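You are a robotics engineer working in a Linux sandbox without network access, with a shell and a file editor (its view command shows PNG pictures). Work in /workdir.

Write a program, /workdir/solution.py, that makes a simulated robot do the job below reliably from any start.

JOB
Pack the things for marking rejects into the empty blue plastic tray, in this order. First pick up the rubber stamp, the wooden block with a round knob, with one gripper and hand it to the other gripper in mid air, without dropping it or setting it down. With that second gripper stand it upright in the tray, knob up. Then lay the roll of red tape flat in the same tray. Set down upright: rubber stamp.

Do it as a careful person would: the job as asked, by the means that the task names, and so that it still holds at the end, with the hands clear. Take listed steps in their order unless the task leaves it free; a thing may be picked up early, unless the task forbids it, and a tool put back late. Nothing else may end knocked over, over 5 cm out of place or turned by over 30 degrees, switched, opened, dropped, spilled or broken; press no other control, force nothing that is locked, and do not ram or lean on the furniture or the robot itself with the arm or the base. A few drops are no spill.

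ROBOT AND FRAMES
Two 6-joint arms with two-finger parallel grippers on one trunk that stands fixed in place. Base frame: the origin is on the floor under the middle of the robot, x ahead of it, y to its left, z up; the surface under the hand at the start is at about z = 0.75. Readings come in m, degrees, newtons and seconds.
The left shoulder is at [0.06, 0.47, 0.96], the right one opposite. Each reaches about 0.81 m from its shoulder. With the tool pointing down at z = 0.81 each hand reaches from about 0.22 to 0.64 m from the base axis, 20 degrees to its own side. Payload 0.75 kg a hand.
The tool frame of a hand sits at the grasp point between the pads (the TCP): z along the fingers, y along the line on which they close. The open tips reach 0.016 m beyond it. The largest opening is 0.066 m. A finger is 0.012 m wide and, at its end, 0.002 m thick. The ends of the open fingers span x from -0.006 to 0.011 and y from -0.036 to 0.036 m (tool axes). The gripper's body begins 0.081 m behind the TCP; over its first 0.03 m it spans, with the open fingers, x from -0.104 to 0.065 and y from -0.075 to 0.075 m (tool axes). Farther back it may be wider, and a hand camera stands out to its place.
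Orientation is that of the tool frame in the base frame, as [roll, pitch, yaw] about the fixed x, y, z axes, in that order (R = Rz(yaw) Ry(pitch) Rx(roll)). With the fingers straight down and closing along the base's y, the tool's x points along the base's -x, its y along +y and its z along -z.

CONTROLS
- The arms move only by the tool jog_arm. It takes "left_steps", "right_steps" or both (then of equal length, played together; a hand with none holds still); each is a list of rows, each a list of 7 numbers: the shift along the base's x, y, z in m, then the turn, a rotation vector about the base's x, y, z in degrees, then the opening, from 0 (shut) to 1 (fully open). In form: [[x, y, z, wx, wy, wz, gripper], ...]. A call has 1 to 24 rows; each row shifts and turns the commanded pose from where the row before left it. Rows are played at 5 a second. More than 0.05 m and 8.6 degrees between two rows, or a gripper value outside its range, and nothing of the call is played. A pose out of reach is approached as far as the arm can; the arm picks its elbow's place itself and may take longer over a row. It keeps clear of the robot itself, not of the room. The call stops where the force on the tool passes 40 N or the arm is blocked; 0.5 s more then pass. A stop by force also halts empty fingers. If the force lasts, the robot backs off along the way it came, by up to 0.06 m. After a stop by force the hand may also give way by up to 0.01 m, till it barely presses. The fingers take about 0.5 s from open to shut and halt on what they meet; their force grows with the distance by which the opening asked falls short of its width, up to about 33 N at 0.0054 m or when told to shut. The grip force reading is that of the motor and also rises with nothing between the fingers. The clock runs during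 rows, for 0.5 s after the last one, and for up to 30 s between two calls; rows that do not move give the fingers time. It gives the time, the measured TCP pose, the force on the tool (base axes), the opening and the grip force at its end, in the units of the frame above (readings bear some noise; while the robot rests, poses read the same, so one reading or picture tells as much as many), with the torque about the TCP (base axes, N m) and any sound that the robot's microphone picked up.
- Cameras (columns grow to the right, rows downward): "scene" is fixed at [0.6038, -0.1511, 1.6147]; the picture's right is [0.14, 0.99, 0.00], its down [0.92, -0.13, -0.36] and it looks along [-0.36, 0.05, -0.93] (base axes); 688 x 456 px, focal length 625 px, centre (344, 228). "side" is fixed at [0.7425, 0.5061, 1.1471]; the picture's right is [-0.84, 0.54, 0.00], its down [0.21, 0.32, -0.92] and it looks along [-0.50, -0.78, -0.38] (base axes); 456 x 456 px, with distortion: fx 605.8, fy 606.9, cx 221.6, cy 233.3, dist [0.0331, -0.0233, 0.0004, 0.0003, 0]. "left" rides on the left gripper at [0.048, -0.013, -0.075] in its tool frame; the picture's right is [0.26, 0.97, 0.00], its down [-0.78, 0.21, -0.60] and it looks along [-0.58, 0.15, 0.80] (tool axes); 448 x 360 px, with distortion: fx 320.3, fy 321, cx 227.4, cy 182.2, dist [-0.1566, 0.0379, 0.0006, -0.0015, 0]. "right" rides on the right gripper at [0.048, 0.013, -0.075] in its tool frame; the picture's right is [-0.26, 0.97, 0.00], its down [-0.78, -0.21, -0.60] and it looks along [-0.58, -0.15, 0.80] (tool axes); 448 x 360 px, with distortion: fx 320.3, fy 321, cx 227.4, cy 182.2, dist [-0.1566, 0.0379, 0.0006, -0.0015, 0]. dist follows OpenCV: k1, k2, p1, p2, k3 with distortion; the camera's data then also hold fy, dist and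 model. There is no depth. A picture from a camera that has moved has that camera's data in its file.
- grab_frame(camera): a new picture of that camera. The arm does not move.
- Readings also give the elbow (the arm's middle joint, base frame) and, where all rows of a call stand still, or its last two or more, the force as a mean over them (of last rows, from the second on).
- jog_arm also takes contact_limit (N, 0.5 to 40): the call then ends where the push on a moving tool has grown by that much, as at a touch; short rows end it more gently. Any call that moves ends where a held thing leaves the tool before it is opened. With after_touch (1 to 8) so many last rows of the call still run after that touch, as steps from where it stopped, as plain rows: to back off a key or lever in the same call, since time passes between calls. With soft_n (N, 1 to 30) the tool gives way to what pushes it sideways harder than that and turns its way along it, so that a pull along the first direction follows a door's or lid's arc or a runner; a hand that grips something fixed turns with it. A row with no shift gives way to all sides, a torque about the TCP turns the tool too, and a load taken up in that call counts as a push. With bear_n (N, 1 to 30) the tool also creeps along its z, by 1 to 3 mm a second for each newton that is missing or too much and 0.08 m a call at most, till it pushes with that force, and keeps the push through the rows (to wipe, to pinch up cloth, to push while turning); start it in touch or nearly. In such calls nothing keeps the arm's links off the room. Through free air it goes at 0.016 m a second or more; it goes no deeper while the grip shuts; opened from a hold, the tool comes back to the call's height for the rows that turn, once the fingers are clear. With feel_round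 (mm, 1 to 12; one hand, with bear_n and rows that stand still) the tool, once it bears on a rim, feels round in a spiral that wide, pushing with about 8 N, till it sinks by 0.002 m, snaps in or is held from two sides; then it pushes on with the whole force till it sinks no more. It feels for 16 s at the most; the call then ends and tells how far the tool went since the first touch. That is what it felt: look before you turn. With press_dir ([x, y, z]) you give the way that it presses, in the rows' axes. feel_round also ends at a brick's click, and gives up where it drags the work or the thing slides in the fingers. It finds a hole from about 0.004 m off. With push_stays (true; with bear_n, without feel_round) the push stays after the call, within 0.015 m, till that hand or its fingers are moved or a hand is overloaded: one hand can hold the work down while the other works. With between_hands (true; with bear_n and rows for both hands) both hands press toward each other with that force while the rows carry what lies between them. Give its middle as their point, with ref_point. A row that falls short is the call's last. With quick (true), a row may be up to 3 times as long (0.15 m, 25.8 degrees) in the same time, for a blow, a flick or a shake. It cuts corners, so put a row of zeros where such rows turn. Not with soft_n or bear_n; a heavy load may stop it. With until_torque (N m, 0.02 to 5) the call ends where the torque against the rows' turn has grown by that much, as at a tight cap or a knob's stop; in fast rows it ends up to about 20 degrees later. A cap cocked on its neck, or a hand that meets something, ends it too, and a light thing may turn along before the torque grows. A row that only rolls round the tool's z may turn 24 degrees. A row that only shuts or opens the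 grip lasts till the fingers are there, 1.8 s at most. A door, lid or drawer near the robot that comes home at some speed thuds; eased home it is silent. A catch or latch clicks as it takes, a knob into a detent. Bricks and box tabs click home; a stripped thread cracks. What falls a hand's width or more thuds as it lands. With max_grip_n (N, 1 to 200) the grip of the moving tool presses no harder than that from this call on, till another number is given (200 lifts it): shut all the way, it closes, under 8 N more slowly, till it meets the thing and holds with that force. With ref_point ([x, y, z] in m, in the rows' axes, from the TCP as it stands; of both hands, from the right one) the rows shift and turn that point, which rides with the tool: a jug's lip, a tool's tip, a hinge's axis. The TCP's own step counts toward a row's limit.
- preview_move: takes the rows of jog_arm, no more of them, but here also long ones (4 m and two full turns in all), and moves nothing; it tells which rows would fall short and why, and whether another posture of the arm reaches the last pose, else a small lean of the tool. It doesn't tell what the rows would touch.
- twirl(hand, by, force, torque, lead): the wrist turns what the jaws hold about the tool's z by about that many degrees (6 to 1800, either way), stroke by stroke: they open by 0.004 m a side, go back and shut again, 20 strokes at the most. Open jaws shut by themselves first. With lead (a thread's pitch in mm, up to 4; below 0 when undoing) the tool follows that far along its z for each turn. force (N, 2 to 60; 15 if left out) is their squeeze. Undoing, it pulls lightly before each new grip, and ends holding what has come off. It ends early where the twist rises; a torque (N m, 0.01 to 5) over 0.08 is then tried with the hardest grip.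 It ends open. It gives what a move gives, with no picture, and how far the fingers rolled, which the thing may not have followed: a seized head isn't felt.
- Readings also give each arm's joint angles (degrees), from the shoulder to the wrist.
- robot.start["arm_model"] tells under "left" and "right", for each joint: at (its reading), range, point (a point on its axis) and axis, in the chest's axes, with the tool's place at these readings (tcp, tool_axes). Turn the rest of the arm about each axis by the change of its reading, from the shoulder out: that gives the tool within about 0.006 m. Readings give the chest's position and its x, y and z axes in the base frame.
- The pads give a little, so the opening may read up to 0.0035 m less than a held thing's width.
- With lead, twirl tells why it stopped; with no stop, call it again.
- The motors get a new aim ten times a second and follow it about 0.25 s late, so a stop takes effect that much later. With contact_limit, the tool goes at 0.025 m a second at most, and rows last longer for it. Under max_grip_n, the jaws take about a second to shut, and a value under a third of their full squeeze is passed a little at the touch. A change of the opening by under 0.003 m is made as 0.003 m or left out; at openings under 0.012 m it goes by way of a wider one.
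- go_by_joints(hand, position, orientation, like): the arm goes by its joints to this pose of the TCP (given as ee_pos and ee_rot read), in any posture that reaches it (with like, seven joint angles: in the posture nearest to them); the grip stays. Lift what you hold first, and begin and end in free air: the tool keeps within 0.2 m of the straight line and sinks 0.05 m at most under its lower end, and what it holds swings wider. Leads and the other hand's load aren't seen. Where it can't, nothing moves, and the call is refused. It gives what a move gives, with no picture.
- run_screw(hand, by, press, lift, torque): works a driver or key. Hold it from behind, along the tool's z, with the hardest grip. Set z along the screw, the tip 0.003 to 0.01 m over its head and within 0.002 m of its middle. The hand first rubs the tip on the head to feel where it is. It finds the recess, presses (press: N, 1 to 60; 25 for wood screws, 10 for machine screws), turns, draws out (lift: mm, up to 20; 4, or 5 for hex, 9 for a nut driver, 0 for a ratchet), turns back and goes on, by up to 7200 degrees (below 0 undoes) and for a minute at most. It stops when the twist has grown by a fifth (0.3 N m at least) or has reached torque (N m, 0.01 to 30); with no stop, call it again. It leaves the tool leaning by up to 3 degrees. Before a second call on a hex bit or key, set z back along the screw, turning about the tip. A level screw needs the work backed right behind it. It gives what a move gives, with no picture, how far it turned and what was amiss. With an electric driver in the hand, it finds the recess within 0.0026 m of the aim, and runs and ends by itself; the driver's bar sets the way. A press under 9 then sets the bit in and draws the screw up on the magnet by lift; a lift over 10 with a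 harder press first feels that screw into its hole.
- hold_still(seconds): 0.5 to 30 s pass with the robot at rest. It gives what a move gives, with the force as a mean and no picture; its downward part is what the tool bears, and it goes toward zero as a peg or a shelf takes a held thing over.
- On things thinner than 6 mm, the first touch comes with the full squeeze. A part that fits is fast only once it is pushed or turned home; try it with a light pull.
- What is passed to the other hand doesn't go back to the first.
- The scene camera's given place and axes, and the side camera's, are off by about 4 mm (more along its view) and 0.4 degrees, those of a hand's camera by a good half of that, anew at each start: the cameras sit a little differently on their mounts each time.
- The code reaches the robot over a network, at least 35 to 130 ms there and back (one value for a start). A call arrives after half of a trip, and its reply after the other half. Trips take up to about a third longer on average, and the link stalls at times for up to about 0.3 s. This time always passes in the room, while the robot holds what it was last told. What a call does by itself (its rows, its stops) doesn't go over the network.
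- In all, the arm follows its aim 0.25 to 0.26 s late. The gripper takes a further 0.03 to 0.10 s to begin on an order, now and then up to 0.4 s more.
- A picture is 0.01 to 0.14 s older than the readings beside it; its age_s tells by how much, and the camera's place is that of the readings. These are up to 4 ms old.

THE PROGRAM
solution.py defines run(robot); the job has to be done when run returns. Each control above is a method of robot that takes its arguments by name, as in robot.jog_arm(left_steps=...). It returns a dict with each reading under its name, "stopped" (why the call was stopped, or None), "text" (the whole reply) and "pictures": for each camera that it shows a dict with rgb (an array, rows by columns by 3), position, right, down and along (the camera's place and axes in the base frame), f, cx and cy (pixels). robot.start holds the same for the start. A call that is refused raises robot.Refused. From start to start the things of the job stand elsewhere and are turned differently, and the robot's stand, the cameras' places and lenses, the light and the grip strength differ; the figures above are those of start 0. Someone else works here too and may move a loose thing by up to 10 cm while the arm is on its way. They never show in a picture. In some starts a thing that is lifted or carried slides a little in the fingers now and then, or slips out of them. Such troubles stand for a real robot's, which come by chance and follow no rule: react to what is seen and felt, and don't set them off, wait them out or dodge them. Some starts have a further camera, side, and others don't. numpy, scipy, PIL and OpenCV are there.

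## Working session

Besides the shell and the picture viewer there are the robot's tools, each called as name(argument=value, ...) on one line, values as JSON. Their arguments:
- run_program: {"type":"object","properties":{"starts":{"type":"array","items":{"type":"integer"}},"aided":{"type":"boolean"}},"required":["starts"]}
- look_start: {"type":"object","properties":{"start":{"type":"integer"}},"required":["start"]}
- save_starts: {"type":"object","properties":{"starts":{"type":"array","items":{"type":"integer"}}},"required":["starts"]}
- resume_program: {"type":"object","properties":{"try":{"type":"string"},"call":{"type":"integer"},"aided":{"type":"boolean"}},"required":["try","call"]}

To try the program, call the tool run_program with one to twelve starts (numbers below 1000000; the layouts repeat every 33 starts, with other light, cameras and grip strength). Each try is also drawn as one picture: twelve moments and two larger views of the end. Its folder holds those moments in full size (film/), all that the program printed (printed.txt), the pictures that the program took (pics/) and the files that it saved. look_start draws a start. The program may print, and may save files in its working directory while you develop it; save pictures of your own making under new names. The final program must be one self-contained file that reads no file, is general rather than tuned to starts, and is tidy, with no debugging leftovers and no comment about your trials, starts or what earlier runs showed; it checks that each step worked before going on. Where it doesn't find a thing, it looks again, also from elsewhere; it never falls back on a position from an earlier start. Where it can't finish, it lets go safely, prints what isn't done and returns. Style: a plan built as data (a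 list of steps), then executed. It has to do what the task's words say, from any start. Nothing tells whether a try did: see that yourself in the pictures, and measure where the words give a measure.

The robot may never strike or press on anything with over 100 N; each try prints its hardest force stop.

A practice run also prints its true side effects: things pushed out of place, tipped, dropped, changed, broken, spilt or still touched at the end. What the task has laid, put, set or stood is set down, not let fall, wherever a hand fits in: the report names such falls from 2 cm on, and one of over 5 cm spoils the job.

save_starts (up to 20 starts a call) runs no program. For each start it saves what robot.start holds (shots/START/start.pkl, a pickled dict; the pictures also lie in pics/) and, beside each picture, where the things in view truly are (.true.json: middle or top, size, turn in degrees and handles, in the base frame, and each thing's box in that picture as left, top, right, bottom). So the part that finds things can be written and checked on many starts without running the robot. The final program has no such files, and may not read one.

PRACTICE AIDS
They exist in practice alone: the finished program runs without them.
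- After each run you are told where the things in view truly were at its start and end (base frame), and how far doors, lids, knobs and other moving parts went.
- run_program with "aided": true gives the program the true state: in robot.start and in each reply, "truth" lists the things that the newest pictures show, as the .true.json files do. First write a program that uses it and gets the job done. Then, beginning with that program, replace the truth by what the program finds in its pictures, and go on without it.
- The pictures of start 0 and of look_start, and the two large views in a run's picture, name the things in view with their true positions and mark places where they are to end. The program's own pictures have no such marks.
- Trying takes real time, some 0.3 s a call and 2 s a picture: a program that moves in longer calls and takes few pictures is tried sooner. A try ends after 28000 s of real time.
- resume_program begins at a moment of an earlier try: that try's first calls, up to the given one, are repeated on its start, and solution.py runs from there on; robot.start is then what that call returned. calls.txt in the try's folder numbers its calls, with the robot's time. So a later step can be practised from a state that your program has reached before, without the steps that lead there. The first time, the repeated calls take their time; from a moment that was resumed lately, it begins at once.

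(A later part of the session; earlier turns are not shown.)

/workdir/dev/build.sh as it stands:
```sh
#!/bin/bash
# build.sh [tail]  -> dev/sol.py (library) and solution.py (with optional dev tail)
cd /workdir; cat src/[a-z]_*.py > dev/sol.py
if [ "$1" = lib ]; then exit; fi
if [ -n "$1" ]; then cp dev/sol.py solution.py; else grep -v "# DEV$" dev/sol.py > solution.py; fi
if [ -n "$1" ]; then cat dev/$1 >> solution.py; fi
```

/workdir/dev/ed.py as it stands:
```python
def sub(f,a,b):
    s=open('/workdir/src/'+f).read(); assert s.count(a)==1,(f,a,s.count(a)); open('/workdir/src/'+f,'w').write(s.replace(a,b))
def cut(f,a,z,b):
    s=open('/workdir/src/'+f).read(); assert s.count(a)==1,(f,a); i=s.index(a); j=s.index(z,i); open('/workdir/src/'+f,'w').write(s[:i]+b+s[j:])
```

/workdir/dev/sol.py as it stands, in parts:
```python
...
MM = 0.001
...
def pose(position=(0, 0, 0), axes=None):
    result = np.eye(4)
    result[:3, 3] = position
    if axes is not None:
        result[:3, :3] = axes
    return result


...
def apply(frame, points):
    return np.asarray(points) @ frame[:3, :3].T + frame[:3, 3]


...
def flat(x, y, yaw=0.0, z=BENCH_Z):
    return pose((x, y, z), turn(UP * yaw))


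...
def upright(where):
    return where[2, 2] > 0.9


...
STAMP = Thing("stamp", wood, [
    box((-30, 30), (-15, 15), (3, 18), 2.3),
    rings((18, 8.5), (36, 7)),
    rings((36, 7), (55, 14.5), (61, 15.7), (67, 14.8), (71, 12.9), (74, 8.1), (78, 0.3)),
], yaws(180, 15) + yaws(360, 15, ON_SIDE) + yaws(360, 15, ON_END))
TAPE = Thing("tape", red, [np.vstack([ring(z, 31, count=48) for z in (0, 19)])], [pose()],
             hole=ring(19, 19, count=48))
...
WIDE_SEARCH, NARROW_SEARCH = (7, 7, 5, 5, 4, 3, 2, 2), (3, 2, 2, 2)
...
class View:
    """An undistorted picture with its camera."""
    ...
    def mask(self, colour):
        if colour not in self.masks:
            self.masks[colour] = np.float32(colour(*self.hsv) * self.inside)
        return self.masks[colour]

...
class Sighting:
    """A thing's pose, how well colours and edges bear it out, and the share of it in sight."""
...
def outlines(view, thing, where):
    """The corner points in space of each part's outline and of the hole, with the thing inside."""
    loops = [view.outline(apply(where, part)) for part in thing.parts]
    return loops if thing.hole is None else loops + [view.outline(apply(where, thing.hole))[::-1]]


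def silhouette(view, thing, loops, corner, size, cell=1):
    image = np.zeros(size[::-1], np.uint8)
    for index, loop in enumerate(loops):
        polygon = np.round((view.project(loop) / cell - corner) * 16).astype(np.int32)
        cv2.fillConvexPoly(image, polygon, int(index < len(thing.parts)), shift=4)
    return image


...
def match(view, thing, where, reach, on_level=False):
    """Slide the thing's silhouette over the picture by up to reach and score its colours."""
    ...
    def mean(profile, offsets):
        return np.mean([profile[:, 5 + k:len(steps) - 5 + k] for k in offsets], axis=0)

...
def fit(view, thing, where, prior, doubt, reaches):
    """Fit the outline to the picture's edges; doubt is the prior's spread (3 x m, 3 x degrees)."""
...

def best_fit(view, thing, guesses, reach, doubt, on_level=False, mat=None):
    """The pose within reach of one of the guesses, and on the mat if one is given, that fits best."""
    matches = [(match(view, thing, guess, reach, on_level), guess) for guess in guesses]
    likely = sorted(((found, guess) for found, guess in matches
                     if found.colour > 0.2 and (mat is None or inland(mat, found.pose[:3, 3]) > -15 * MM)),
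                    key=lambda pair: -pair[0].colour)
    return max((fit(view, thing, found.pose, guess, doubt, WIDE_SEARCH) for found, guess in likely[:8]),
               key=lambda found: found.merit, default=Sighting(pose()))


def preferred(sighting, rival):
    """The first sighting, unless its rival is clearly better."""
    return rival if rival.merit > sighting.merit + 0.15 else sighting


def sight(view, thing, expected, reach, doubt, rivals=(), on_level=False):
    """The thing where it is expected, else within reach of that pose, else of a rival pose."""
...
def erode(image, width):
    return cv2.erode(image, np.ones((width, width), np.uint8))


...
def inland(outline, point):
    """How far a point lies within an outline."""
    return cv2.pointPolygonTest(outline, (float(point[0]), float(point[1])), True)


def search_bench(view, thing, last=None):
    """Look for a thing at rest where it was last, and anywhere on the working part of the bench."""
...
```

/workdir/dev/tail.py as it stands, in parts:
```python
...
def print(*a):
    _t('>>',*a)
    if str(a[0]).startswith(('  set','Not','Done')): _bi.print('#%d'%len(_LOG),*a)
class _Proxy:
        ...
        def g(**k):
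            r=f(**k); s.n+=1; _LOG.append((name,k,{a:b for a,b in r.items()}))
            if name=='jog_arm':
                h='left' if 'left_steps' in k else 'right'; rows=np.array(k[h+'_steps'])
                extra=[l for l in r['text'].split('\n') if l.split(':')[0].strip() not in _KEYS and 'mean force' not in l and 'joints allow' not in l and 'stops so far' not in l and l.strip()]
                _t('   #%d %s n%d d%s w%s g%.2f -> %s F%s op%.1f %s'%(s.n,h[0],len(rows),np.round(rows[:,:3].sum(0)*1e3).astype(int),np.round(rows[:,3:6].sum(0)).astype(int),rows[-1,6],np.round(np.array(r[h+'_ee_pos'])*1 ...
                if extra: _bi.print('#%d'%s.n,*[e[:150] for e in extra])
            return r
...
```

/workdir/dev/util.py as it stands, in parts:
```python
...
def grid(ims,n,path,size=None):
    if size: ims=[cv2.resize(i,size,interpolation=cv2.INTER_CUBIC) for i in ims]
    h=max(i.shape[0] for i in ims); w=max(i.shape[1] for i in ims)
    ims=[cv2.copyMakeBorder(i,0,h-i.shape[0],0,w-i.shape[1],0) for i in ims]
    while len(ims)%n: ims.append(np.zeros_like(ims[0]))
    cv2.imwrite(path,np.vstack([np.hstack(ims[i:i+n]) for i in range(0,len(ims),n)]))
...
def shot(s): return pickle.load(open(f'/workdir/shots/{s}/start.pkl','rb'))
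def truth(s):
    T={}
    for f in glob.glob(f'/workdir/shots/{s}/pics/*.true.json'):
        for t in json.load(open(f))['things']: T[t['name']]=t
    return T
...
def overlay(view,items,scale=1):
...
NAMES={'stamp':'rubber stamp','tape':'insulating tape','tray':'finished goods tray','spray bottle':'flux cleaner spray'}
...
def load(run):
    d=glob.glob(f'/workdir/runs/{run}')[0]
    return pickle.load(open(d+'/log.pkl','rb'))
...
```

run_program(starts=[30,31415,359,66,512310,777777,111882,75,87,150], aided=true)

```text
start 30: the program ran to its end; ended at 234 s after 149 calls; force stops 0; side effects: none; picture: runs/018_start30/film.png
truly, at the start (base frame, m): rubber stamp middle [0.508, -0.19, 0.789], turned -97.0 degrees; finished goods tray middle [0.527, 0.032, 0.765], turned 38.0 degrees; insulating tape middle [0.435, -0.142, 0.759], turned -51.0 degrees; flux cleaner spray trigger middle [0.594, -0.226, 0.93], turned to -0.0 degrees (shut 0.0, open 20.0); scouring sponge middle [0.29, -0.191, 0.766]; flux cleaner spray middle [0.573, -0.247, 0.862], turned -135.0 degrees; lot card middle [0.375, -0.078, 0.75], turned -135.0 degrees; battery tester switch middle [0.602, 0.135, 0.789], turned to -24.0 degrees (shut -24.0, open 24.0); ink pad middle [0.452, -0.325, 0.758], turned -135.0 degrees; soldering station plug middle [0.424, 0.043, 0.668], turned -135.0 degrees; battery tester middle [0.675, 0.193, 0.773], turned -120.0 degrees; battery tester spring contact middle [0.695, 0.18, 0.79], slid to -0.0 (shut 0.0, open 0.006); battery tester cord middle [0.668, 0.047, 0.758]; battery tester plug middle [0.695, -0.115, 0.764], turned -135.0 degrees; yellow torch cover middle [0.794, 0.04, 0.81], turned 133.0 degrees; yellow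 torch cover middle [0.79, 0.034, 0.799], turned 133.0 degrees
truly, at the end (base frame, m): rubber stamp middle [0.561, -0.003, 0.791], turned 123.0 degrees; finished goods tray middle [0.528, 0.032, 0.765], turned 38.0 degrees; insulating tape middle [0.492, 0.05, 0.762], turned -15.0 degrees; scouring sponge middle [0.29, -0.191, 0.766]; ink pad middle [0.452, -0.325, 0.758], turned -135.0 degrees; flux cleaner spray trigger middle [0.594, -0.226, 0.93], turned to -0.0 degrees (shut 0.0, open 20.0); flux cleaner spray middle [0.573, -0.247, 0.862], turned -135.0 degrees; lot card middle [0.375, -0.078, 0.75], turned -135.0 degrees; battery tester switch middle [0.602, 0.135, 0.789], turned to -24.0 degrees (shut -24.0, open 24.0)
truly, parts that move: flux cleaner spray trigger turns from 0 (shut) to 20 (open) degrees: -0 at the start, -0 to -0 on the way, -0 at the end; battery tester switch turns from -24 (shut) to 24 (open) degrees: -24 at the start, -24 to -24 on the way, -24 at the end; battery tester spring contact slides from 0 (shut) to 6 (open) mm: -0 at the start, -0 to -0 on the way, -0 at the end
#149 Done: the stamp stands in the tray and the tape lies beside it.

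start 31415: the program ran to its end; ended at 269 s after 157 calls; force stops 0; side effects: none; picture: runs/018_start31415/film.png
truly, at the start (base frame, m): rubber stamp middle [0.575, -0.192, 0.789], turned -32.0 degrees; finished goods tray middle [0.491, -0.037, 0.765], turned 64.0 degrees; insulating tape middle [0.371, -0.211, 0.759], turned 71.0 degrees; flux cleaner spray trigger middle [0.559, -0.261, 0.93], turned to -0.0 degrees (shut 0.0, open 20.0); flux cleaner spray middle [0.537, -0.283, 0.862], turned -135.0 degrees; scouring sponge middle [0.255, -0.226, 0.766]; ink pad middle [0.417, -0.36, 0.758], turned -135.0 degrees; lot card middle [0.339, -0.113, 0.75], turned -135.0 degrees; battery tester switch middle [0.567, 0.1, 0.789], turned to -24.0 degrees (shut -24.0, open 24.0); soldering station plug middle [0.388, 0.008, 0.668], turned -135.0 degrees; battery tester plug middle [0.66, -0.151, 0.764], turned -135.0 degrees
truly, at the end (base frame, m): rubber stamp middle [0.535, -0.05, 0.791], turned 145.0 degrees; finished goods tray middle [0.491, -0.037, 0.765], turned 64.0 degrees; insulating tape middle [0.457, -0.027, 0.762], turned 153.0 degrees; flux cleaner spray trigger middle [0.559, -0.261, 0.93], turned to -0.0 degrees (shut 0.0, open 20.0); scouring sponge middle [0.255, -0.226, 0.766]; ink pad middle [0.417, -0.36, 0.758], turned -135.0 degrees; flux cleaner spray middle [0.537, -0.283, 0.862], turned -135.0 degrees; lot card middle [0.339, -0.114, 0.75], turned -135.0 degrees; battery tester switch middle [0.567, 0.1, 0.789], turned to -24.0 degrees (shut -24.0, open 24.0)
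truly, parts that move: flux cleaner spray trigger turns from 0 (shut) to 20 (open) degrees: -0 at the start, -0 to -0 on the way, -0 at the end; battery tester switch turns from -24 (shut) to 24 (open) degrees: -24 at the start, -24 to -24 on the way, -24 at the end; battery tester spring contact slides from 0 (shut) to 6 (open) mm: -0 at the start, -0 to -0 on the way, -0 at the end
#92   setback: the tape is not where it was
#157 Done: the stamp stands in the tray and the tape lies beside it.

start 359: the program ran to its end; ended at 213 s after 150 calls; force stops 0; side effects: none; picture: runs/018_start359/film.png
truly, at the start (base frame, m): rubber stamp middle [0.578, -0.152, 0.789], turned -140.0 degrees; finished goods tray middle [0.517, 0.028, 0.765], turned -131.0 degrees; insulating tape middle [0.443, -0.142, 0.759], turned 49.0 degrees; battery tester switch middle [0.602, 0.135, 0.789], turned to -24.0 degrees (shut -24.0, open 24.0); lot card middle [0.375, -0.078, 0.75], turned -135.0 degrees; soldering station plug middle [0.424, 0.043, 0.668], turned -135.0 degrees; plastic cup middle [0.424, -1.061, 1.01], turned -135.0 degrees; battery tester middle [0.675, 0.193, 0.773], turned -120.0 degrees; battery tester spring contact middle [0.695, 0.18, 0.79], slid to -0.0 (shut 0.0, open 0.006); battery tester cord middle [0.668, 0.048, 0.758]; top tool cabinet drawer middle [0.355, -1.132, 0.872], slid to 0.0 (shut 0.0, open 0.375); scouring sponge middle [0.29, -0.191, 0.766]; flux cleaner spray trigger middle [0.594, -0.226, 0.93], turned to -0.0 degrees (shut 0.0, open 20.0); second tool cabinet drawer middle [0.355, -1.132, 0.779], slid to 0.0 (shut 0.0, open 0.375); yellow torch cover middle [0.794, 0.04, 0.81], turned 133.0 degrees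; yellow torch cover middle [0.79, 0.034, 0.799], turned 133.0 degrees
truly, at the end (base frame, m): rubber stamp middle [0.564, -0.001, 0.791], turned -30.0 degrees; finished goods tray middle [0.518, 0.028, 0.765], turned -132.0 degrees; insulating tape middle [0.49, 0.033, 0.762], turned 73.0 degrees; scouring sponge middle [0.29, -0.191, 0.766]; ink pad middle [0.452, -0.325, 0.758], turned -135.0 degrees; flux cleaner spray trigger middle [0.594, -0.226, 0.93], turned to -0.0 degrees (shut 0.0, open 20.0); flux cleaner spray middle [0.573, -0.247, 0.862], turned -135.0 degrees; lot card middle [0.375, -0.078, 0.75], turned -135.0 degrees; battery tester switch middle [0.602, 0.135, 0.789], turned to -24.0 degrees (shut -24.0, open 24.0)
truly, parts that move: battery tester switch turns from -24 (shut) to 24 (open) degrees: -24 at the start, -24 to -24 on the way, -24 at the end; battery tester spring contact slides from 0 (shut) to 6 (open) mm: -0 at the start, -0 to -0 on the way, -0 at the end; top tool cabinet drawer slides from 0 (shut) to 375 (open) mm: 0 at the start, 0 to 0 on the way, 0 at the end; flux cleaner spray trigger turns from 0 (shut) to 20 (open) degrees: -0 at the start, -0 to -0 on the way, -0 at the end; second tool cabinet drawer slides from 0 (shut) to 375 (open) mm: 0 at the start, 0 to 0 on the way, 0 at the end
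#150 Done: the stamp stands in the tray and the tape lies beside it.

start 66: the program ran to its end; ended at 246 s after 159 calls; force stops 0; side effects: none; picture: runs/018_start66/film.png
truly, at the start (base frame, m): rubber stamp middle [0.509, -0.181, 0.789], turned -101.0 degrees; finished goods tray middle [0.517, 0.007, 0.765], turned -135.0 degrees; insulating tape middle [0.381, -0.23, 0.759], turned -47.0 degrees; flux cleaner spray trigger middle [0.594, -0.226, 0.93], turned to -0.0 degrees (shut 0.0, open 20.0); flux cleaner spray middle [0.573, -0.247, 0.862], turned -135.0 degrees; ink pad middle [0.452, -0.325, 0.758], turned -135.0 degrees; scouring sponge middle [0.29, -0.191, 0.766]; lot card middle [0.375, -0.078, 0.75], turned -135.0 degrees; battery tester switch middle [0.602, 0.135, 0.789], turned to -24.0 degrees (shut -24.0, open 24.0); soldering station plug middle [0.424, 0.043, 0.668], turned -135.0 degrees; battery tester plug middle [0.695, -0.116, 0.764], turned -135.0 degrees; battery tester cord middle [0.668, 0.047, 0.758]; battery tester middle [0.675, 0.193, 0.773], turned -120.0 degrees; battery tester spring contact middle [0.695, 0.18, 0.79], slid to -0.0 (shut 0.0, open 0.006)
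truly, at the end (base frame, m): rubber stamp middle [0.567, -0.015, 0.791], turned 150.0 degrees; finished goods tray middle [0.517, 0.007, 0.765], turned -135.0 degrees; insulating tape middle [0.491, 0.012, 0.762], turned -6.0 degrees; scouring sponge middle [0.29, -0.191, 0.766]; ink pad middle [0.452, -0.325, 0.758], turned -135.0 degrees; flux cleaner spray trigger middle [0.594, -0.226, 0.93], turned to -0.0 degrees (shut 0.0, open 20.0); flux cleaner spray middle [0.573, -0.247, 0.862], turned -135.0 degrees; lot card middle [0.375, -0.078, 0.75], turned -135.0 degrees; battery tester switch middle [0.602, 0.135, 0.789], turned to -24.0 degrees (shut -24.0, open 24.0)
truly, parts that move: flux cleaner spray trigger turns from 0 (shut) to 20 (open) degrees: -0 at the start, -0 to -0 on the way, -0 at the end; battery tester switch turns from -24 (shut) to 24 (open) degrees: -24 at the start, -24 to -24 on the way, -24 at the end; battery tester spring contact slides from 0 (shut) to 6 (open) mm: -0 at the start, -0 to -0 on the way, -0 at the end
#159 Done: the stamp stands in the tray and the tape lies beside it.

start 512310: the program ran to its end; ended at 228 s after 140 calls; force stops 0; side effects: none; picture: runs/018_start512310/film.png
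truly, at the start (base frame, m): rubber stamp middle [0.514, -0.194, 0.789], turned -17.0 degrees; finished goods tray middle [0.517, 0.007, 0.765], turned -135.0 degrees; insulating tape middle [0.376, -0.236, 0.759], turned 46.0 degrees; flux cleaner spray trigger middle [0.594, -0.226, 0.93], turned to -0.0 degrees (shut 0.0, open 20.0); flux cleaner spray middle [0.573, -0.247, 0.862], turned -135.0 degrees; ink pad middle [0.452, -0.325, 0.758], turned -135.0 degrees; scouring sponge middle [0.29, -0.191, 0.766]; lot card middle [0.375, -0.078, 0.75], turned -135.0 degrees; soldering station plug middle [0.424, 0.043, 0.668], turned -135.0 degrees; battery tester plug middle [0.695, -0.116, 0.764], turned -135.0 degrees; battery tester switch middle [0.602, 0.135, 0.789], turned to -24.0 degrees (shut -24.0, open 24.0)
truly, at the end (base frame, m): rubber stamp middle [0.571, -0.013, 0.791], turned 151.0 degrees; finished goods tray middle [0.517, 0.007, 0.765], turned -135.0 degrees; insulating tape middle [0.488, 0.013, 0.762], turned 84.0 degrees; scouring sponge middle [0.29, -0.191, 0.766]; ink pad middle [0.452, -0.325, 0.758], turned -135.0 degrees; flux cleaner spray trigger middle [0.594, -0.226, 0.93], turned to -0.0 degrees (shut 0.0, open 20.0); flux cleaner spray middle [0.573, -0.247, 0.862], turned -135.0 degrees; lot card middle [0.375, -0.078, 0.75], turned -135.0 degrees; battery tester switch middle [0.602, 0.135, 0.789], turned to -24.0 degrees (shut -24.0, open 24.0)
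truly, parts that move: flux cleaner spray trigger turns from 0 (shut) to 20 (open) degrees: -0 at the start, -0 to -0 on the way, -0 at the end; battery tester switch turns from -24 (shut) to 24 (open) degrees: -24 at the start, -24 to -24 on the way, -24 at the end; battery tester spring contact slides from 0 (shut) to 6 (open) mm: -0 at the start, -0 to -0 on the way, -0 at the end
#140 Done: the stamp stands in the tray and the tape lies beside it.

start 777777: the program ran to its end; ended at 185 s after 117 calls; force stops 0; side effects: none; picture: runs/018_start777777/film.png
truly, at the start (base frame, m): rubber stamp middle [0.509, -0.181, 0.789], turned -101.0 degrees; finished goods tray middle [0.517, 0.007, 0.765], turned -135.0 degrees; insulating tape middle [0.381, -0.23, 0.759], turned -47.0 degrees; flux cleaner spray trigger middle [0.594, -0.226, 0.93], turned to -0.0 degrees (shut 0.0, open 20.0); ink pad middle [0.452, -0.325, 0.758], turned -135.0 degrees; flux cleaner spray middle [0.573, -0.247, 0.862], turned -135.0 degrees; scouring sponge middle [0.29, -0.191, 0.766]; lot card middle [0.375, -0.078, 0.75], turned -135.0 degrees; soldering station plug middle [0.424, 0.043, 0.668], turned -135.0 degrees; battery tester switch middle [0.602, 0.135, 0.789], turned to -24.0 degrees (shut -24.0, open 24.0); battery tester cord middle [0.668, 0.047, 0.758]; battery tester middle [0.675, 0.193, 0.773], turned -120.0 degrees; battery tester spring contact middle [0.695, 0.18, 0.79], slid to -0.0 (shut 0.0, open 0.006); battery tester plug middle [0.695, -0.115, 0.764], turned -135.0 degrees
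truly, at the end (base frame, m): rubber stamp middle [0.562, -0.017, 0.791], turned 148.0 degrees; finished goods tray middle [0.517, 0.007, 0.765], turned -135.0 degrees; insulating tape middle [0.381, -0.23, 0.759], turned -47.0 degrees; scouring sponge middle [0.29, -0.191, 0.766]; ink pad middle [0.452, -0.325, 0.758], turned -135.0 degrees; flux cleaner spray trigger middle [0.594, -0.226, 0.93], turned to -0.0 degrees (shut 0.0, open 20.0); flux cleaner spray middle [0.573, -0.247, 0.862], turned -135.0 degrees; battery tester switch middle [0.602, 0.135, 0.789], turned to -24.0 degrees (shut -24.0, open 24.0); lot card middle [0.375, -0.078, 0.75], turned -135.0 degrees
truly, parts that move: flux cleaner spray trigger turns from 0 (shut) to 20 (open) degrees: -0 at the start, -0 to -0 on the way, -0 at the end; battery tester switch turns from -24 (shut) to 24 (open) degrees: -24 at the start, -24 to -24 on the way, -24 at the end; battery tester spring contact slides from 0 (shut) to 6 (open) mm: -0 at the start, -0 to -0 on the way, -0 at the end
#99   setback: the stamp has not come to rest in the tray
#102   setback: the stamp is out of the left hand's reach
#105   setback: the stamp is out of the left hand's reach
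#108   setback: the stamp is out of the left hand's reach
#111   setback: the stamp is out of the left hand's reach
#114   setback: the stamp is out of the left hand's reach
#117 Not done: have the stamp in the left hand; stand the stamp in the tray; pick up the tape; lay the tape in the tray

start 111882: the program ran to its end; ended at 236 s after 151 calls; force stops 0; side effects: none; picture: runs/018_start111882/film.png
truly, at the start (base frame, m): rubber stamp middle [0.566, -0.168, 0.789], turned -92.0 degrees; finished goods tray middle [0.476, 0.004, 0.765], turned 44.0 degrees; insulating tape middle [0.389, -0.191, 0.759], turned -135.0 degrees; flux cleaner spray trigger middle [0.559, -0.261, 0.93], turned to -0.0 degrees (shut 0.0, open 20.0); lot card middle [0.339, -0.113, 0.75], turned -135.0 degrees; battery tester switch middle [0.567, 0.1, 0.789], turned to -24.0 degrees (shut -24.0, open 24.0); flux cleaner spray middle [0.537, -0.283, 0.862], turned -135.0 degrees; soldering station plug middle [0.388, 0.008, 0.668], turned -135.0 degrees; scouring sponge middle [0.255, -0.226, 0.766]; ink pad middle [0.417, -0.36, 0.758], turned -135.0 degrees; battery tester cord middle [0.633, 0.012, 0.758]; battery tester middle [0.64, 0.158, 0.773], turned -120.0 degrees; battery tester spring contact middle [0.66, 0.145, 0.79], slid to -0.0 (shut 0.0, open 0.006); battery tester plug middle [0.66, -0.151, 0.764], turned -135.0 degrees; yellow torch cover middle [0.759, 0.005, 0.81], turned 133.0 degrees; yellow torch cover middle [0.755, -0.001, 0.799], turned 133.0 degrees
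truly, at the end (base frame, m): rubber stamp middle [0.518, -0.019, 0.791], turned 141.0 degrees; finished goods tray middle [0.476, 0.004, 0.765], turned 44.0 degrees; insulating tape middle [0.446, 0.028, 0.762], turned -116.0 degrees; flux cleaner spray trigger middle [0.559, -0.261, 0.93], turned to -0.0 degrees (shut 0.0, open 20.0); scouring sponge middle [0.255, -0.226, 0.766]; ink pad middle [0.417, -0.36, 0.758], turned -135.0 degrees; flux cleaner spray middle [0.537, -0.283, 0.862], turned -135.0 degrees; lot card middle [0.339, -0.113, 0.75], turned -135.0 degrees; battery tester switch middle [0.567, 0.1, 0.789], turned to -24.0 degrees (shut -24.0, open 24.0)
truly, parts that move: flux cleaner spray trigger turns from 0 (shut) to 20 (open) degrees: -0 at the start, -0 to -0 on the way, -0 at the end; battery tester switch turns from -24 (shut) to 24 (open) degrees: -24 at the start, -24 to -24 on the way, -24 at the end; battery tester spring contact slides from 0 (shut) to 6 (open) mm: -0 at the start, -0 to -0 on the way, -0 at the end
#151 Done: the stamp stands in the tray and the tape lies beside it.

start 75: the program ran to its end; ended at 241 s after 161 calls; force stops 0; side effects: none; picture: runs/018_start75/film.png
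truly, at the start (base frame, m): rubber stamp middle [0.515, -0.247, 0.789], turned -150.0 degrees; finished goods tray middle [0.502, -0.04, 0.765], turned 32.0 degrees; insulating tape middle [0.45, -0.197, 0.759], turned 164.0 degrees; flux cleaner spray trigger middle [0.594, -0.297, 0.93], turned to -0.0 degrees (shut 0.0, open 20.0); flux cleaner spray middle [0.573, -0.318, 0.862], turned -135.0 degrees; ink pad middle [0.452, -0.396, 0.758], turned -135.0 degrees; scouring sponge middle [0.29, -0.262, 0.766]; lot card middle [0.375, -0.148, 0.75], turned -135.0 degrees; battery tester plug middle [0.695, -0.186, 0.764], turned -135.0 degrees; soldering station plug middle [0.424, -0.028, 0.668], turned -135.0 degrees; battery tester switch middle [0.602, 0.064, 0.789], turned to -24.0 degrees (shut -24.0, open 24.0)
truly, at the end (base frame, m): rubber stamp middle [0.544, -0.066, 0.791], turned -51.0 degrees; finished goods tray middle [0.502, -0.04, 0.765], turned 32.0 degrees; insulating tape middle [0.474, -0.003, 0.762], turned 175.0 degrees; scouring sponge middle [0.29, -0.262, 0.766]; flux cleaner spray trigger middle [0.594, -0.297, 0.93], turned to -0.0 degrees (shut 0.0, open 20.0); ink pad middle [0.452, -0.396, 0.758], turned -135.0 degrees; flux cleaner spray middle [0.573, -0.318, 0.862], turned -135.0 degrees; lot card middle [0.375, -0.148, 0.75], turned -135.0 degrees
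truly, parts that move: flux cleaner spray trigger turns from 0 (shut) to 20 (open) degrees: -0 at the start, -0 to -0 on the way, -0 at the end; battery tester switch turns from -24 (shut) to 24 (open) degrees: -24 at the start, -24 to -24 on the way, -24 at the end; battery tester spring contact slides from 0 (shut) to 6 (open) mm: -0 at the start, -0 to -0 on the way, -0 at the end
#161 Done: the stamp stands in the tray and the tape lies beside it.

start 87: the program ran to its end; ended at 216 s after 146 calls; force stops 0; side effects: none; picture: runs/018_start87/film.png
truly, at the start (base frame, m): rubber stamp middle [0.529, -0.16, 0.789], turned -29.0 degrees; finished goods tray middle [0.565, -0.029, 0.765], turned 39.0 degrees; insulating tape middle [0.441, -0.217, 0.759], turned -114.0 degrees; scouring sponge middle [0.325, -0.226, 0.766]; lot card middle [0.41, -0.113, 0.75], turned -135.0 degrees; flux cleaner spray trigger middle [0.63, -0.261, 0.93], turned to -0.0 degrees (shut 0.0, open 20.0); flux cleaner spray middle [0.608, -0.283, 0.862], turned -135.0 degrees; ink pad middle [0.488, -0.36, 0.758], turned -135.0 degrees; soldering station plug middle [0.459, 0.008, 0.668], turned -135.0 degrees; battery tester switch middle [0.638, 0.1, 0.789], turned to -24.0 degrees (shut -24.0, open 24.0); battery tester cord middle [0.704, 0.012, 0.757]; battery tester middle [0.71, 0.158, 0.773], turned -120.0 degrees; battery tester spring contact middle [0.731, 0.145, 0.79], slid to -0.0 (shut 0.0, open 0.006); battery tester plug middle [0.731, -0.151, 0.764], turned -135.0 degrees
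truly, at the end (base frame, m): rubber stamp middle [0.58, -0.003, 0.791], turned 148.0 degrees; finished goods tray middle [0.565, -0.029, 0.765], turned 39.0 degrees; insulating tape middle [0.577, -0.078, 0.762], turned -89.0 degrees; scouring sponge middle [0.325, -0.226, 0.766]; ink pad middle [0.488, -0.36, 0.758], turned -135.0 degrees; flux cleaner spray trigger middle [0.63, -0.261, 0.93], turned to -0.0 degrees (shut 0.0, open 20.0); flux cleaner spray middle [0.608, -0.283, 0.862], turned -135.0 degrees; lot card middle [0.41, -0.113, 0.75], turned -135.0 degrees
truly, parts that move: flux cleaner spray trigger turns from 0 (shut) to 20 (open) degrees: -0 at the start, -0 to -0 on the way, -0 at the end; battery tester switch turns from -24 (shut) to 24 (open) degrees: -24 at the start, -24 to -24 on the way, -24 at the end; battery tester spring contact slides from 0 (shut) to 6 (open) mm: -0 at the start, -0 to -0 on the way, -0 at the end
#146 Done: the stamp stands in the tray and the tape lies beside it.

start 150: the program ran to its end; ended at 221 s after 144 calls; force stops 0; side effects: none; picture: runs/018_start150/film.png
truly, at the start (base frame, m): rubber stamp middle [0.514, -0.194, 0.789], turned -17.0 degrees; finished goods tray middle [0.517, 0.007, 0.765], turned -135.0 degrees; insulating tape middle [0.376, -0.236, 0.759], turned 46.0 degrees; flux cleaner spray middle [0.573, -0.247, 0.862], turned -135.0 degrees; ink pad middle [0.452, -0.325, 0.758], turned -135.0 degrees; lot card middle [0.375, -0.078, 0.75], turned -135.0 degrees; scouring sponge middle [0.29, -0.191, 0.766]; soldering station plug middle [0.424, 0.043, 0.668], turned -135.0 degrees; battery tester switch middle [0.602, 0.135, 0.789], turned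 to -24.0 degrees (shut -24.0, open 24.0); battery tester plug middle [0.695, -0.116, 0.764], turned -135.0 degrees; battery tester cord middle [0.668, 0.047, 0.758]; battery tester middle [0.675, 0.193, 0.773], turned -120.0 degrees; battery tester spring contact middle [0.695, 0.18, 0.79], slid to -0.0 (shut 0.0, open 0.006)
truly, at the end (base frame, m): rubber stamp middle [0.565, -0.013, 0.791], turned 151.0 degrees; finished goods tray middle [0.517, 0.007, 0.765], turned -135.0 degrees; insulating tape middle [0.487, 0.009, 0.762], turned 104.0 degrees; scouring sponge middle [0.29, -0.191, 0.766]; ink pad middle [0.452, -0.325, 0.758], turned -135.0 degrees; flux cleaner spray trigger middle [0.594, -0.226, 0.93], turned to -0.0 degrees (shut 0.0, open 20.0); flux cleaner spray middle [0.573, -0.247, 0.862], turned -135.0 degrees; lot card middle [0.375, -0.078, 0.75], turned -135.0 degrees; battery tester switch middle [0.602, 0.135, 0.789], turned to -24.0 degrees (shut -24.0, open 24.0)
truly, parts that move: battery tester switch turns from -24 (shut) to 24 (open) degrees: -24 at the start, -24 to -24 on the way, -24 at the end; battery tester spring contact slides from 0 (shut) to 6 (open) mm: -0 at the start, -0 to -0 on the way, -0 at the end; flux cleaner spray trigger turns from 0 (shut) to 20 (open) degrees: -0 at the start, -0 to -0 on the way, -0 at the end
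#144 Done: the stamp stands in the tray and the tape lies beside it.
```

```bash
cd /workdir/dev; grep -E "SEE|>>" ../runs/018_start777777/trace.txt | cut -c1-200 | tail -32
```

```text
>> cost inf
>>   setback: the stamp is out of the left hand's reach
>> find the things on the bench
  SEE 35 search scene spray bottle @[ 567 -254  750] d[0. 0. 0.] w[-0.   0.  43.1] c0.50 e0.71 s0.99
  SEE 36 search scene tray @[516   6 750] d[0. 0. 0.] w[  0.   0. 135.] c0.72 e0.76 s1.00 ([0.517, 0.007, 0.765], -135.0, 0, [0.75, 0.78])
  SEE 37 search scene stamp @[ 568 -240  750] d[0. 0. 0.] w[-0.  -0.  39.6] c0.69 e0.54 s0.99 ([0.562, -0.017, 0.791], 148.0, 0, [0.752, 0.83])
  SEE 38 search scene tape @[ 379 -231  750] d[0. 0. 0.] w[-0.   0.   0.2] c0.86 e0.92 s0.95 ([0.381, -0.23, 0.759], -47.0, 0, [0.75, 0.769])
>> have the stamp in the left hand
>> cost inf
>>   setback: the stamp is out of the left hand's reach
>> find the things on the bench
  SEE 39 search scene spray bottle @[ 567 -254  750] d[0. 0. 0.] w[-0.   0.  43.1] c0.50 e0.70 s0.99
  SEE 40 search scene tray @[515   6 750] d[0. 0. 0.] w[  0.   0. 135.] c0.72 e0.76 s1.00 ([0.517, 0.007, 0.765], -135.0, 0, [0.75, 0.78])
  SEE 41 search scene stamp @[ 568 -240  750] d[0. 0. 0.] w[-0.  -0.  38.2] c0.70 e0.53 s0.99 ([0.562, -0.017, 0.791], 148.0, 0, [0.752, 0.83])
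  SEE 42 search scene tape @[ 379 -231  750] d[0. 0. 0.] w[-0.   0.   0.2] c0.86 e0.92 s0.95 ([0.381, -0.23, 0.759], -47.0, 0, [0.75, 0.769])
>> have the stamp in the left hand
>> cost inf
>>   setback: the stamp is out of the left hand's reach
>> find the things on the bench
  SEE 43 search scene spray bottle @[ 567 -254  750] d[0. 0. 0.] w[-0.   0.  43.1] c0.50 e0.70 s0.99
  SEE 44 search scene tray @[515   6 750] d[0. 0. 0.] w[  0.   0. 135.] c0.72 e0.76 s1.00 ([0.517, 0.007, 0.765], -135.0, 0, [0.75, 0.78])
  SEE 45 search scene stamp @[ 568 -240  750] d[0. 0. 0.] w[-0.  -0.  38.1] c0.70 e0.54 s0.99 ([0.562, -0.017, 0.791], 148.0, 0, [0.752, 0.83])
  SEE 46 search scene tape @[ 379 -231  750] d[0. 0. 0.] w[-0.   0.   0.2] c0.86 e0.92 s0.95 ([0.381, -0.23, 0.759], -47.0, 0, [0.75, 0.769])
>> have the stamp in the left hand
>> cost inf
>>   setback: the stamp is out of the left hand's reach
>> find the things on the bench
  SEE 47 search scene spray bottle @[ 567 -254  750] d[0. 0. 0.] w[ 0.   0.  43.4] c0.50 e0.71 s0.99
  SEE 48 search scene tray @[515   6 750] d[0. 0. 0.] w[  0.   0. 135.] c0.72 e0.76 s1.00 ([0.517, 0.007, 0.765], -135.0, 0, [0.75, 0.78])
  SEE 49 search scene stamp @[ 568 -240  750] d[0. 0. 0.] w[-0.  -0.  38.1] c0.70 e0.55 s0.99 ([0.562, -0.017, 0.791], 148.0, 0, [0.752, 0.83])
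  SEE 50 search scene tape @[ 379 -231  750] d[0. 0. 0.] w[-0.   0.   0.3] c0.86 e0.92 s0.95 ([0.381, -0.23, 0.759], -47.0, 0, [0.75, 0.769])
>> Not done: have the stamp in the left hand; stand the stamp in the tray; pick up the tape; lay the tape in the tray
```

```bash
cd /workdir/dev; grep -E "SEE|>>" ../runs/018_start777777/trace.txt | cut -c1-200 | head -48 | tail -18; cat > t_dbg.py <<'E'
from util import *
import sol
from sol import *
L,S,st=load('018_start777777'); s=S[37]; v=View(L[s['call']][2]['pictures']['scene'])
T=flat(.562,-.017,148,.752)
f=fit(v,STAMP,T,T,(0.1, 0.1, 0.02, 0.01, 0.01, 20),WIDE_SEARCH); print(f)
a=overlay(v,[(STAMP,s['pose']),(STAMP,f.pose,(0,0,255))],2)
m=cv2.resize(cv2.cvtColor(np.uint8(v.mask(wood)*255),8),None,fx=2,fy=2)
grid([a[250:850,300:1200],m[250:850,300:1200]],1,'a.png')
E
python3 t_dbg.py
```

```text
  SEE 22 search scene tray @[516   6 750] d[ 0.2 -0.8  0. ] w[ 0.   0.  -0.1] c0.69 e0.79 s0.63 ([0.517, 0.007, 0.765], -135.0, 0, [0.75, 0.78])
  SEE 23 search scene spray bottle @[ 567 -254  750] d[0. 0. 0.] w[-0.   0.  43.1] c0.50 e0.71 s0.99
  SEE 24 search scene tray @[515   6 750] d[0. 0. 0.] w[  0.   0. 135.] c0.72 e0.76 s1.00 ([0.517, 0.007, 0.765], -135.0, 0, [0.75, 0.78])
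  SEE 25 search scene stamp @[ 568 -240  750] d[0. 0. 0.] w[-0.  -0.  38.1] c0.70 e0.54 s0.99 ([0.562, -0.017, 0.791], 148.0, 0, [0.752, 0.83])
  SEE 26 search scene tape @[ 379 -231  750] d[0. 0. 0.] w[-0.   0.   0.2] c0.86 e0.92 s0.95 ([0.381, -0.23, 0.759], -47.0, 0, [0.75, 0.769])
>> spot [-48. -18.] miss [   6. -225.] drift [-1. -2.  0.]
>>   setback: the stamp has not come to rest in the tray
>> find the things on the bench
  SEE 27 search scene spray bottle @[ 567 -254  750] d[0. 0. 0.] w[-0.   0.  43.1] c0.50 e0.70 s0.99
  SEE 28 search scene tray @[516   6 750] d[0. 0. 0.] w[  0.   0. 135.] c0.72 e0.76 s1.00 ([0.517, 0.007, 0.765], -135.0, 0, [0.75, 0.78])
  SEE 29 search scene stamp @[ 568 -240  750] d[0. 0. 0.] w[-0.  -0.  39.5] c0.69 e0.54 s0.99 ([0.562, -0.017, 0.791], 148.0, 0, [0.752, 0.83])
  SEE 30 search scene tape @[ 379 -231  750] d[0. 0. 0.] w[-0.   0.   0.3] c0.86 e0.92 s0.95 ([0.381, -0.23, 0.759], -47.0, 0, [0.75, 0.769])
>> have the stamp in the left hand
>> cost inf
>>   setback: the stamp is out of the left hand's reach
>> find the things on the bench
  SEE 31 search scene spray bottle @[ 567 -254  750] d[0. 0. 0.] w[ 0.   0.  43.4] c0.50 e0.71 s0.99
  SEE 32 search scene tray @[515   6 750] d[0. 0. 0.] w[  0.   0. 135.] c0.72 e0.76 s1.00 ([0.517, 0.007, 0.765], -135.0, 0, [0.75, 0.78])
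Sighting(pose=array([[-8.49121026e-01, -5.28198337e-01, -4.41197308e-08,
         5.61390842e-01],
       [ 5.28198337e-01, -8.49121026e-01,  1.71186167e-08,
        -1.70864556e-02],
       [-4.65050159e-08, -8.76819105e-09,  1.00000000e+00,
         7.58078914e-01],
       [ 0.00000000e+00,  0.00000000e+00,  0.00000000e+00,
         1.00000000e+00]]), colour=0.5875173807144165, edges=0.8658536585365854, shown=0.9958446025848389)
```

View /workdir/dev/a.png

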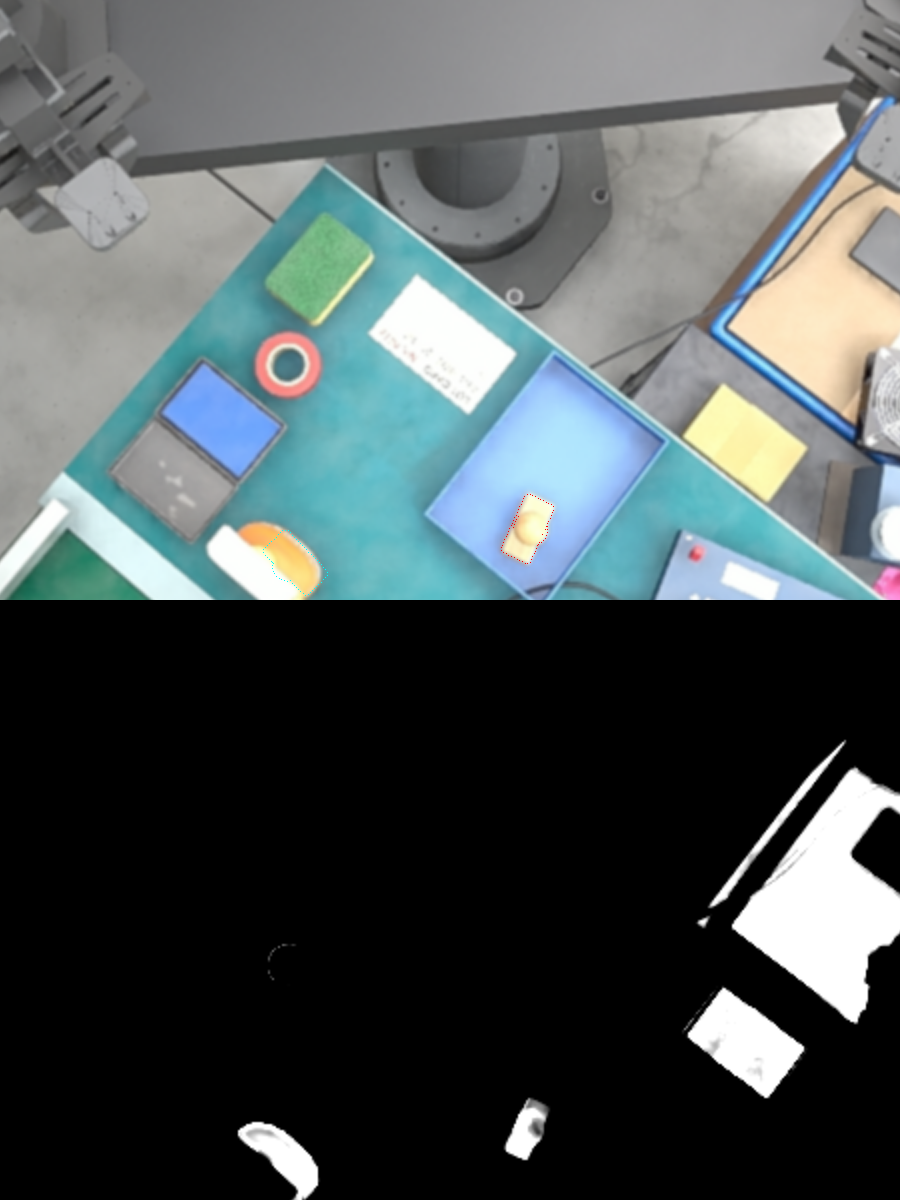

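```bash
cd /workdir/dev; cat t_scene.py; python3 - <<'E'
from ed import *
cut('c_vision.py','def best_fit(','def preferred(','''def best_fit(view, thing, guesses, reach, doubt, on_level=False, mat=None):
    """The pose within reach of one of the guesses, and on the mat if one is given, that fits best."""
    matches = [(match(view, thing, guess, reach, on_level), guess) for guess in guesses]
    fits, tried = [Sighting(pose())], []
    for found, guess in sorted(matches, key=lambda pair: -pair[0].colour):
        middle = apply(found.pose, thing.middle)
        if found.colour < 0.2 or len(tried) == 20:
            break
        if (sum(np.linalg.norm(middle - other) < 60 * MM for other in tried) < 7
                and (mat is None or inland(mat, middle) > -15 * MM)):
            tried.append(middle)
            fits.append(fit(view, thing, found.pose, guess, doubt, WIDE_SEARCH))
    return max(fits, key=lambda found: found.merit)


''')
E
./build.sh lib
cat > t_tf.py <<'E'
# true versus best false scores of a thing in the scene pictures
from util import *
import sol,sys,os
from sol import *
from multiprocessing import Pool
def job(a):
    n,p,T=a; v=View(p); out=[]
    for th in (STAMP,TAPE):
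        if NAMES[th.name] not in T: out.append(None); continue
        t=T[NAMES[th.name]]; f=search_bench(v,th); err=np.linalg.norm(f.pose[:2,3]-t['centre'][:2])
        m=v.mask(th.colour); loops=outlines(v,th,flat(*t['centre'][:2],t.get('yaw',0)))[:len(th.parts)]
        m*=erode(1-silhouette(v,th,loops,np.zeros(2),v.size),21); g=search_bench(v,th)
        out.append((err*1e3,f.colour,f.edges,g.colour,g.edges,upright(f.pose)))
    return n,out
items=[(s,shot(s)['pictures']['scene'],truth(s)) for s in sorted(os.listdir('/workdir/shots'),key=int)] if sys.argv[1]=='shots' else []
if sys.argv[1]!='shots':
    for d in sorted(sum((glob.glob('/workdir/runs/'+g) for g in sys.argv[1:]),[])):
        L,S,st=load(d.split('/')[-1]); r=[r for n,k,r in L if n=='grab_frame' and k['camera']=='scene'][-1]
        if 'truth' in r: items.append((d.split('/')[-1],r['pictures']['scene'],{t['name']:t for t in r['truth']}))
np.set_printoptions(precision=2,suppress=True,linewidth=200)
with Pool(2) as p: R=p.map(job,items)
for i,th in enumerate(('stamp','tape')):
    R2=[(n,o[i]) for n,o in R if o[i]]; a=np.array([o for _,o in R2],float)
    print(th,len(a),'err',np.percentile(a[:,0],[50,95,100]),'c',np.percentile(a[:,1],[0,2,10,50]),'e',np.percentile(a[:,2],[0,2,10,50]),'upright',a[:,5].mean())
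    print('  weakest',[(n,np.round(o[1:3],2).tolist()) for n,o in sorted(R2,key=lambda x:x[1][1]+2*x[1][2])[:6]])
    print('  false',[(n,np.round(o[3:5],2).tolist()) for n,o in sorted(R2,key=lambda x:-x[1][3]-2*x[1][4])[:12]])
E
export OMP_NUM_THREADS=1; time python3 t_tf.py shots; python3 t_tf.py '018*' '012*' '008*'
```

```text
from util import *
import sol,time,sys,os
from multiprocessing import Pool
CAM=sys.argv[1]; THS=[getattr(sol,n) for n in sys.argv[2].split(',')]
def one(s):
    v=sol.View(shot(s)['pictures'][CAM]); T=truth(s); out=[]
    for th in THS:
        t=T.get(NAMES[th.name])
        if t is None: continue
        t0=time.time(); f=sol.search_bench(v,th)
        e=np.linalg.norm(f.pose[:2,3]-t['centre'][:2])*1e3; y=sol.heading_of(f.pose[:3,0])-t['yaw']+(90 if th is sol.TRAY else 0)
        y=(y+90)%180-90 if th is not sol.TAPE else 0
        out.append((th.name,f.beats(*sol.CLEAR_VIEW[th]),e,abs(y),f.colour,f.edges,f.shown,f.pose[2,2],time.time()-t0))
    return s,out
S=eval(sys.argv[3]) if len(sys.argv)>3 else sorted(int(d) for d in os.listdir('/workdir/shots')); R={}
with Pool(2) as p:
  for s,out in p.imap(one,S):
    for n,ok,e,y,c,ed,sh,up,t in out:
        if ok and e<(35 if CAM=='scene' else 60) and up>.95: R.setdefault(n,[]).append((e,y,c,ed,t))
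        elif ok or CAM=='scene': print(s,n[-6:],'FALSE' if ok else 'miss','e%.0f c%.2f e%.2f s%.2f up%.1f'%(e,c,ed,sh,up),end='; ')
print(); np.set_printoptions(precision=2,suppress=True,linewidth=200)
for k,a in R.items():
    a=np.array(a); print(k,len(a),'err',np.percentile(a[:,0],[50,90,100]),'yaw',np.percentile(a[:,1],[50,100]),'c',np.percentile(a[:,2],[0,5,50]),'e',np.percentile(a[:,3],[0,5,50]),'t',a[:,4].mean().round(1))
stamp 180 err [ 5.59 10.76 15.15] c [0.81 0.9  0.94 0.97] e [0.78 0.85 0.88 0.9 ] upright 1.0
  weakest [('90919', [0.94, 0.78]), ('19', [0.93, 0.83]), ('293', [0.95, 0.83]), ('111882', [0.85, 0.88]), ('777777', [0.86, 0.87]), ('201026', [0.81, 0.9])]
  false [('9063', [0.71, 0.75]), ('612417', [0.72, 0.64]), ('28', [0.67, 0.65]), ('4635', [0.76, 0.6]), ('47', [0.74, 0.6]), ('49', [0.66, 0.64]), ('3', [0.6, 0.64]), ('1207', [0.7, 0.58]), ('45', [0.52, 0.67]), ('83', [0.67, 0.58]), ('777777', [0.7, 0.57]), ('17', [0.68, 0.58])]
tape 180 err [ 5.97 10.41 15.69] c [0.86 0.87 0.9  0.92] e [0.8  0.85 0.91 0.93] upright 1.0
  weakest [('163', [0.92, 0.8]), ('90', [0.89, 0.82]), ('333', [0.86, 0.85]), ('93', [0.92, 0.83]), ('250000', [0.88, 0.85]), ('512310', [0.92, 0.86])]
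  false [('0', [0.0, 0.0]), ('1', [0.0, 0.0]), ('2', [0.0, 0.0]), ('3', [0.0, 0.0]), ('4', [0.0, 0.0]), ('5', [0.0, 0.0]), ('6', [0.0, 0.0]), ('7', [0.0, 0.0]), ('8', [0.0, 0.0]), ('9', [0.0, 0.0]), ('10', [0.0, 0.0]), ('11', [0.0, 0.0])]
Still running in the background as job /tmp/bash_jobs.1000/9847ac8dfd30 (pid 6808).
real	9m30.805s
user	17m46.633s
sys	0m1.532s
```

```bash
sleep 100; cat /tmp/bash_jobs.1000/9847ac8dfd30/stdout | tail -7
```

```text
  false [('0', [0.0, 0.0]), ('1', [0.0, 0.0]), ('2', [0.0, 0.0]), ('3', [0.0, 0.0]), ('4', [0.0, 0.0]), ('5', [0.0, 0.0]), ('6', [0.0, 0.0]), ('7', [0.0, 0.0]), ('8', [0.0, 0.0]), ('9', [0.0, 0.0]), ('10', [0.0, 0.0]), ('11', [0.0, 0.0])]
stamp 34 err [ 5.33 10.81 12.49] c [0.59 0.65 0.83 0.91] e [0.64 0.76 0.87 0.9 ] upright 1.0
  weakest [('008_start3', [0.89, 0.64]), ('018_start777777', [0.59, 0.87]), ('018_start111882', [0.69, 0.9]), ('018_start359', [0.86, 0.86]), ('018_start150', [0.92, 0.83]), ('012_start23', [0.78, 0.9])]
  false [('008_start3', [0.58, 0.64]), ('012_start17', [0.67, 0.58]), ('012_start19', [0.66, 0.58]), ('018_start777777', [0.7, 0.55]), ('012_start26', [0.65, 0.55]), ('018_start75', [0.49, 0.62]), ('008_start5', [0.68, 0.51]), ('012_start16', [0.65, 0.52]), ('008_start6', [0.65, 0.5]), ('012_start25', [0.47, 0.58]), ('012_start18', [0.59, 0.5]), ('008_start13', [0.6, 0.49])]
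tape 34 err [ 5.42 10.69 11.14] c [0.67 0.68 0.69 0.78] e [0.7  0.72 0.75 0.88] upright 1.0
  weakest [('012_start18', [0.69, 0.73]), ('008_start6', [0.76, 0.7]), ('018_start512310', [0.72, 0.74]), ('012_start24', [0.74, 0.75]), ('018_start31415', [0.69, 0.78]), ('012_start23', [0.74, 0.76])]
  false [('008_start0', [0.0, 0.0]), ('008_start10', [0.0, 0.0]), ('008_start11', [0.0, 0.0]), ('008_start12', [0.0, 0.0]), ('008_start13', [0.0, 0.0]), ('008_start14', [0.0, 0.0]), ('008_start3', [0.0, 0.0]), ('008_start5', [0.0, 0.0]), ('008_start6', [0.0, 0.0]), ('008_start7', [0.0, 0.0]), ('008_start8', [0.0, 0.0]), ('008_start9', [0.0, 0.0])]
```

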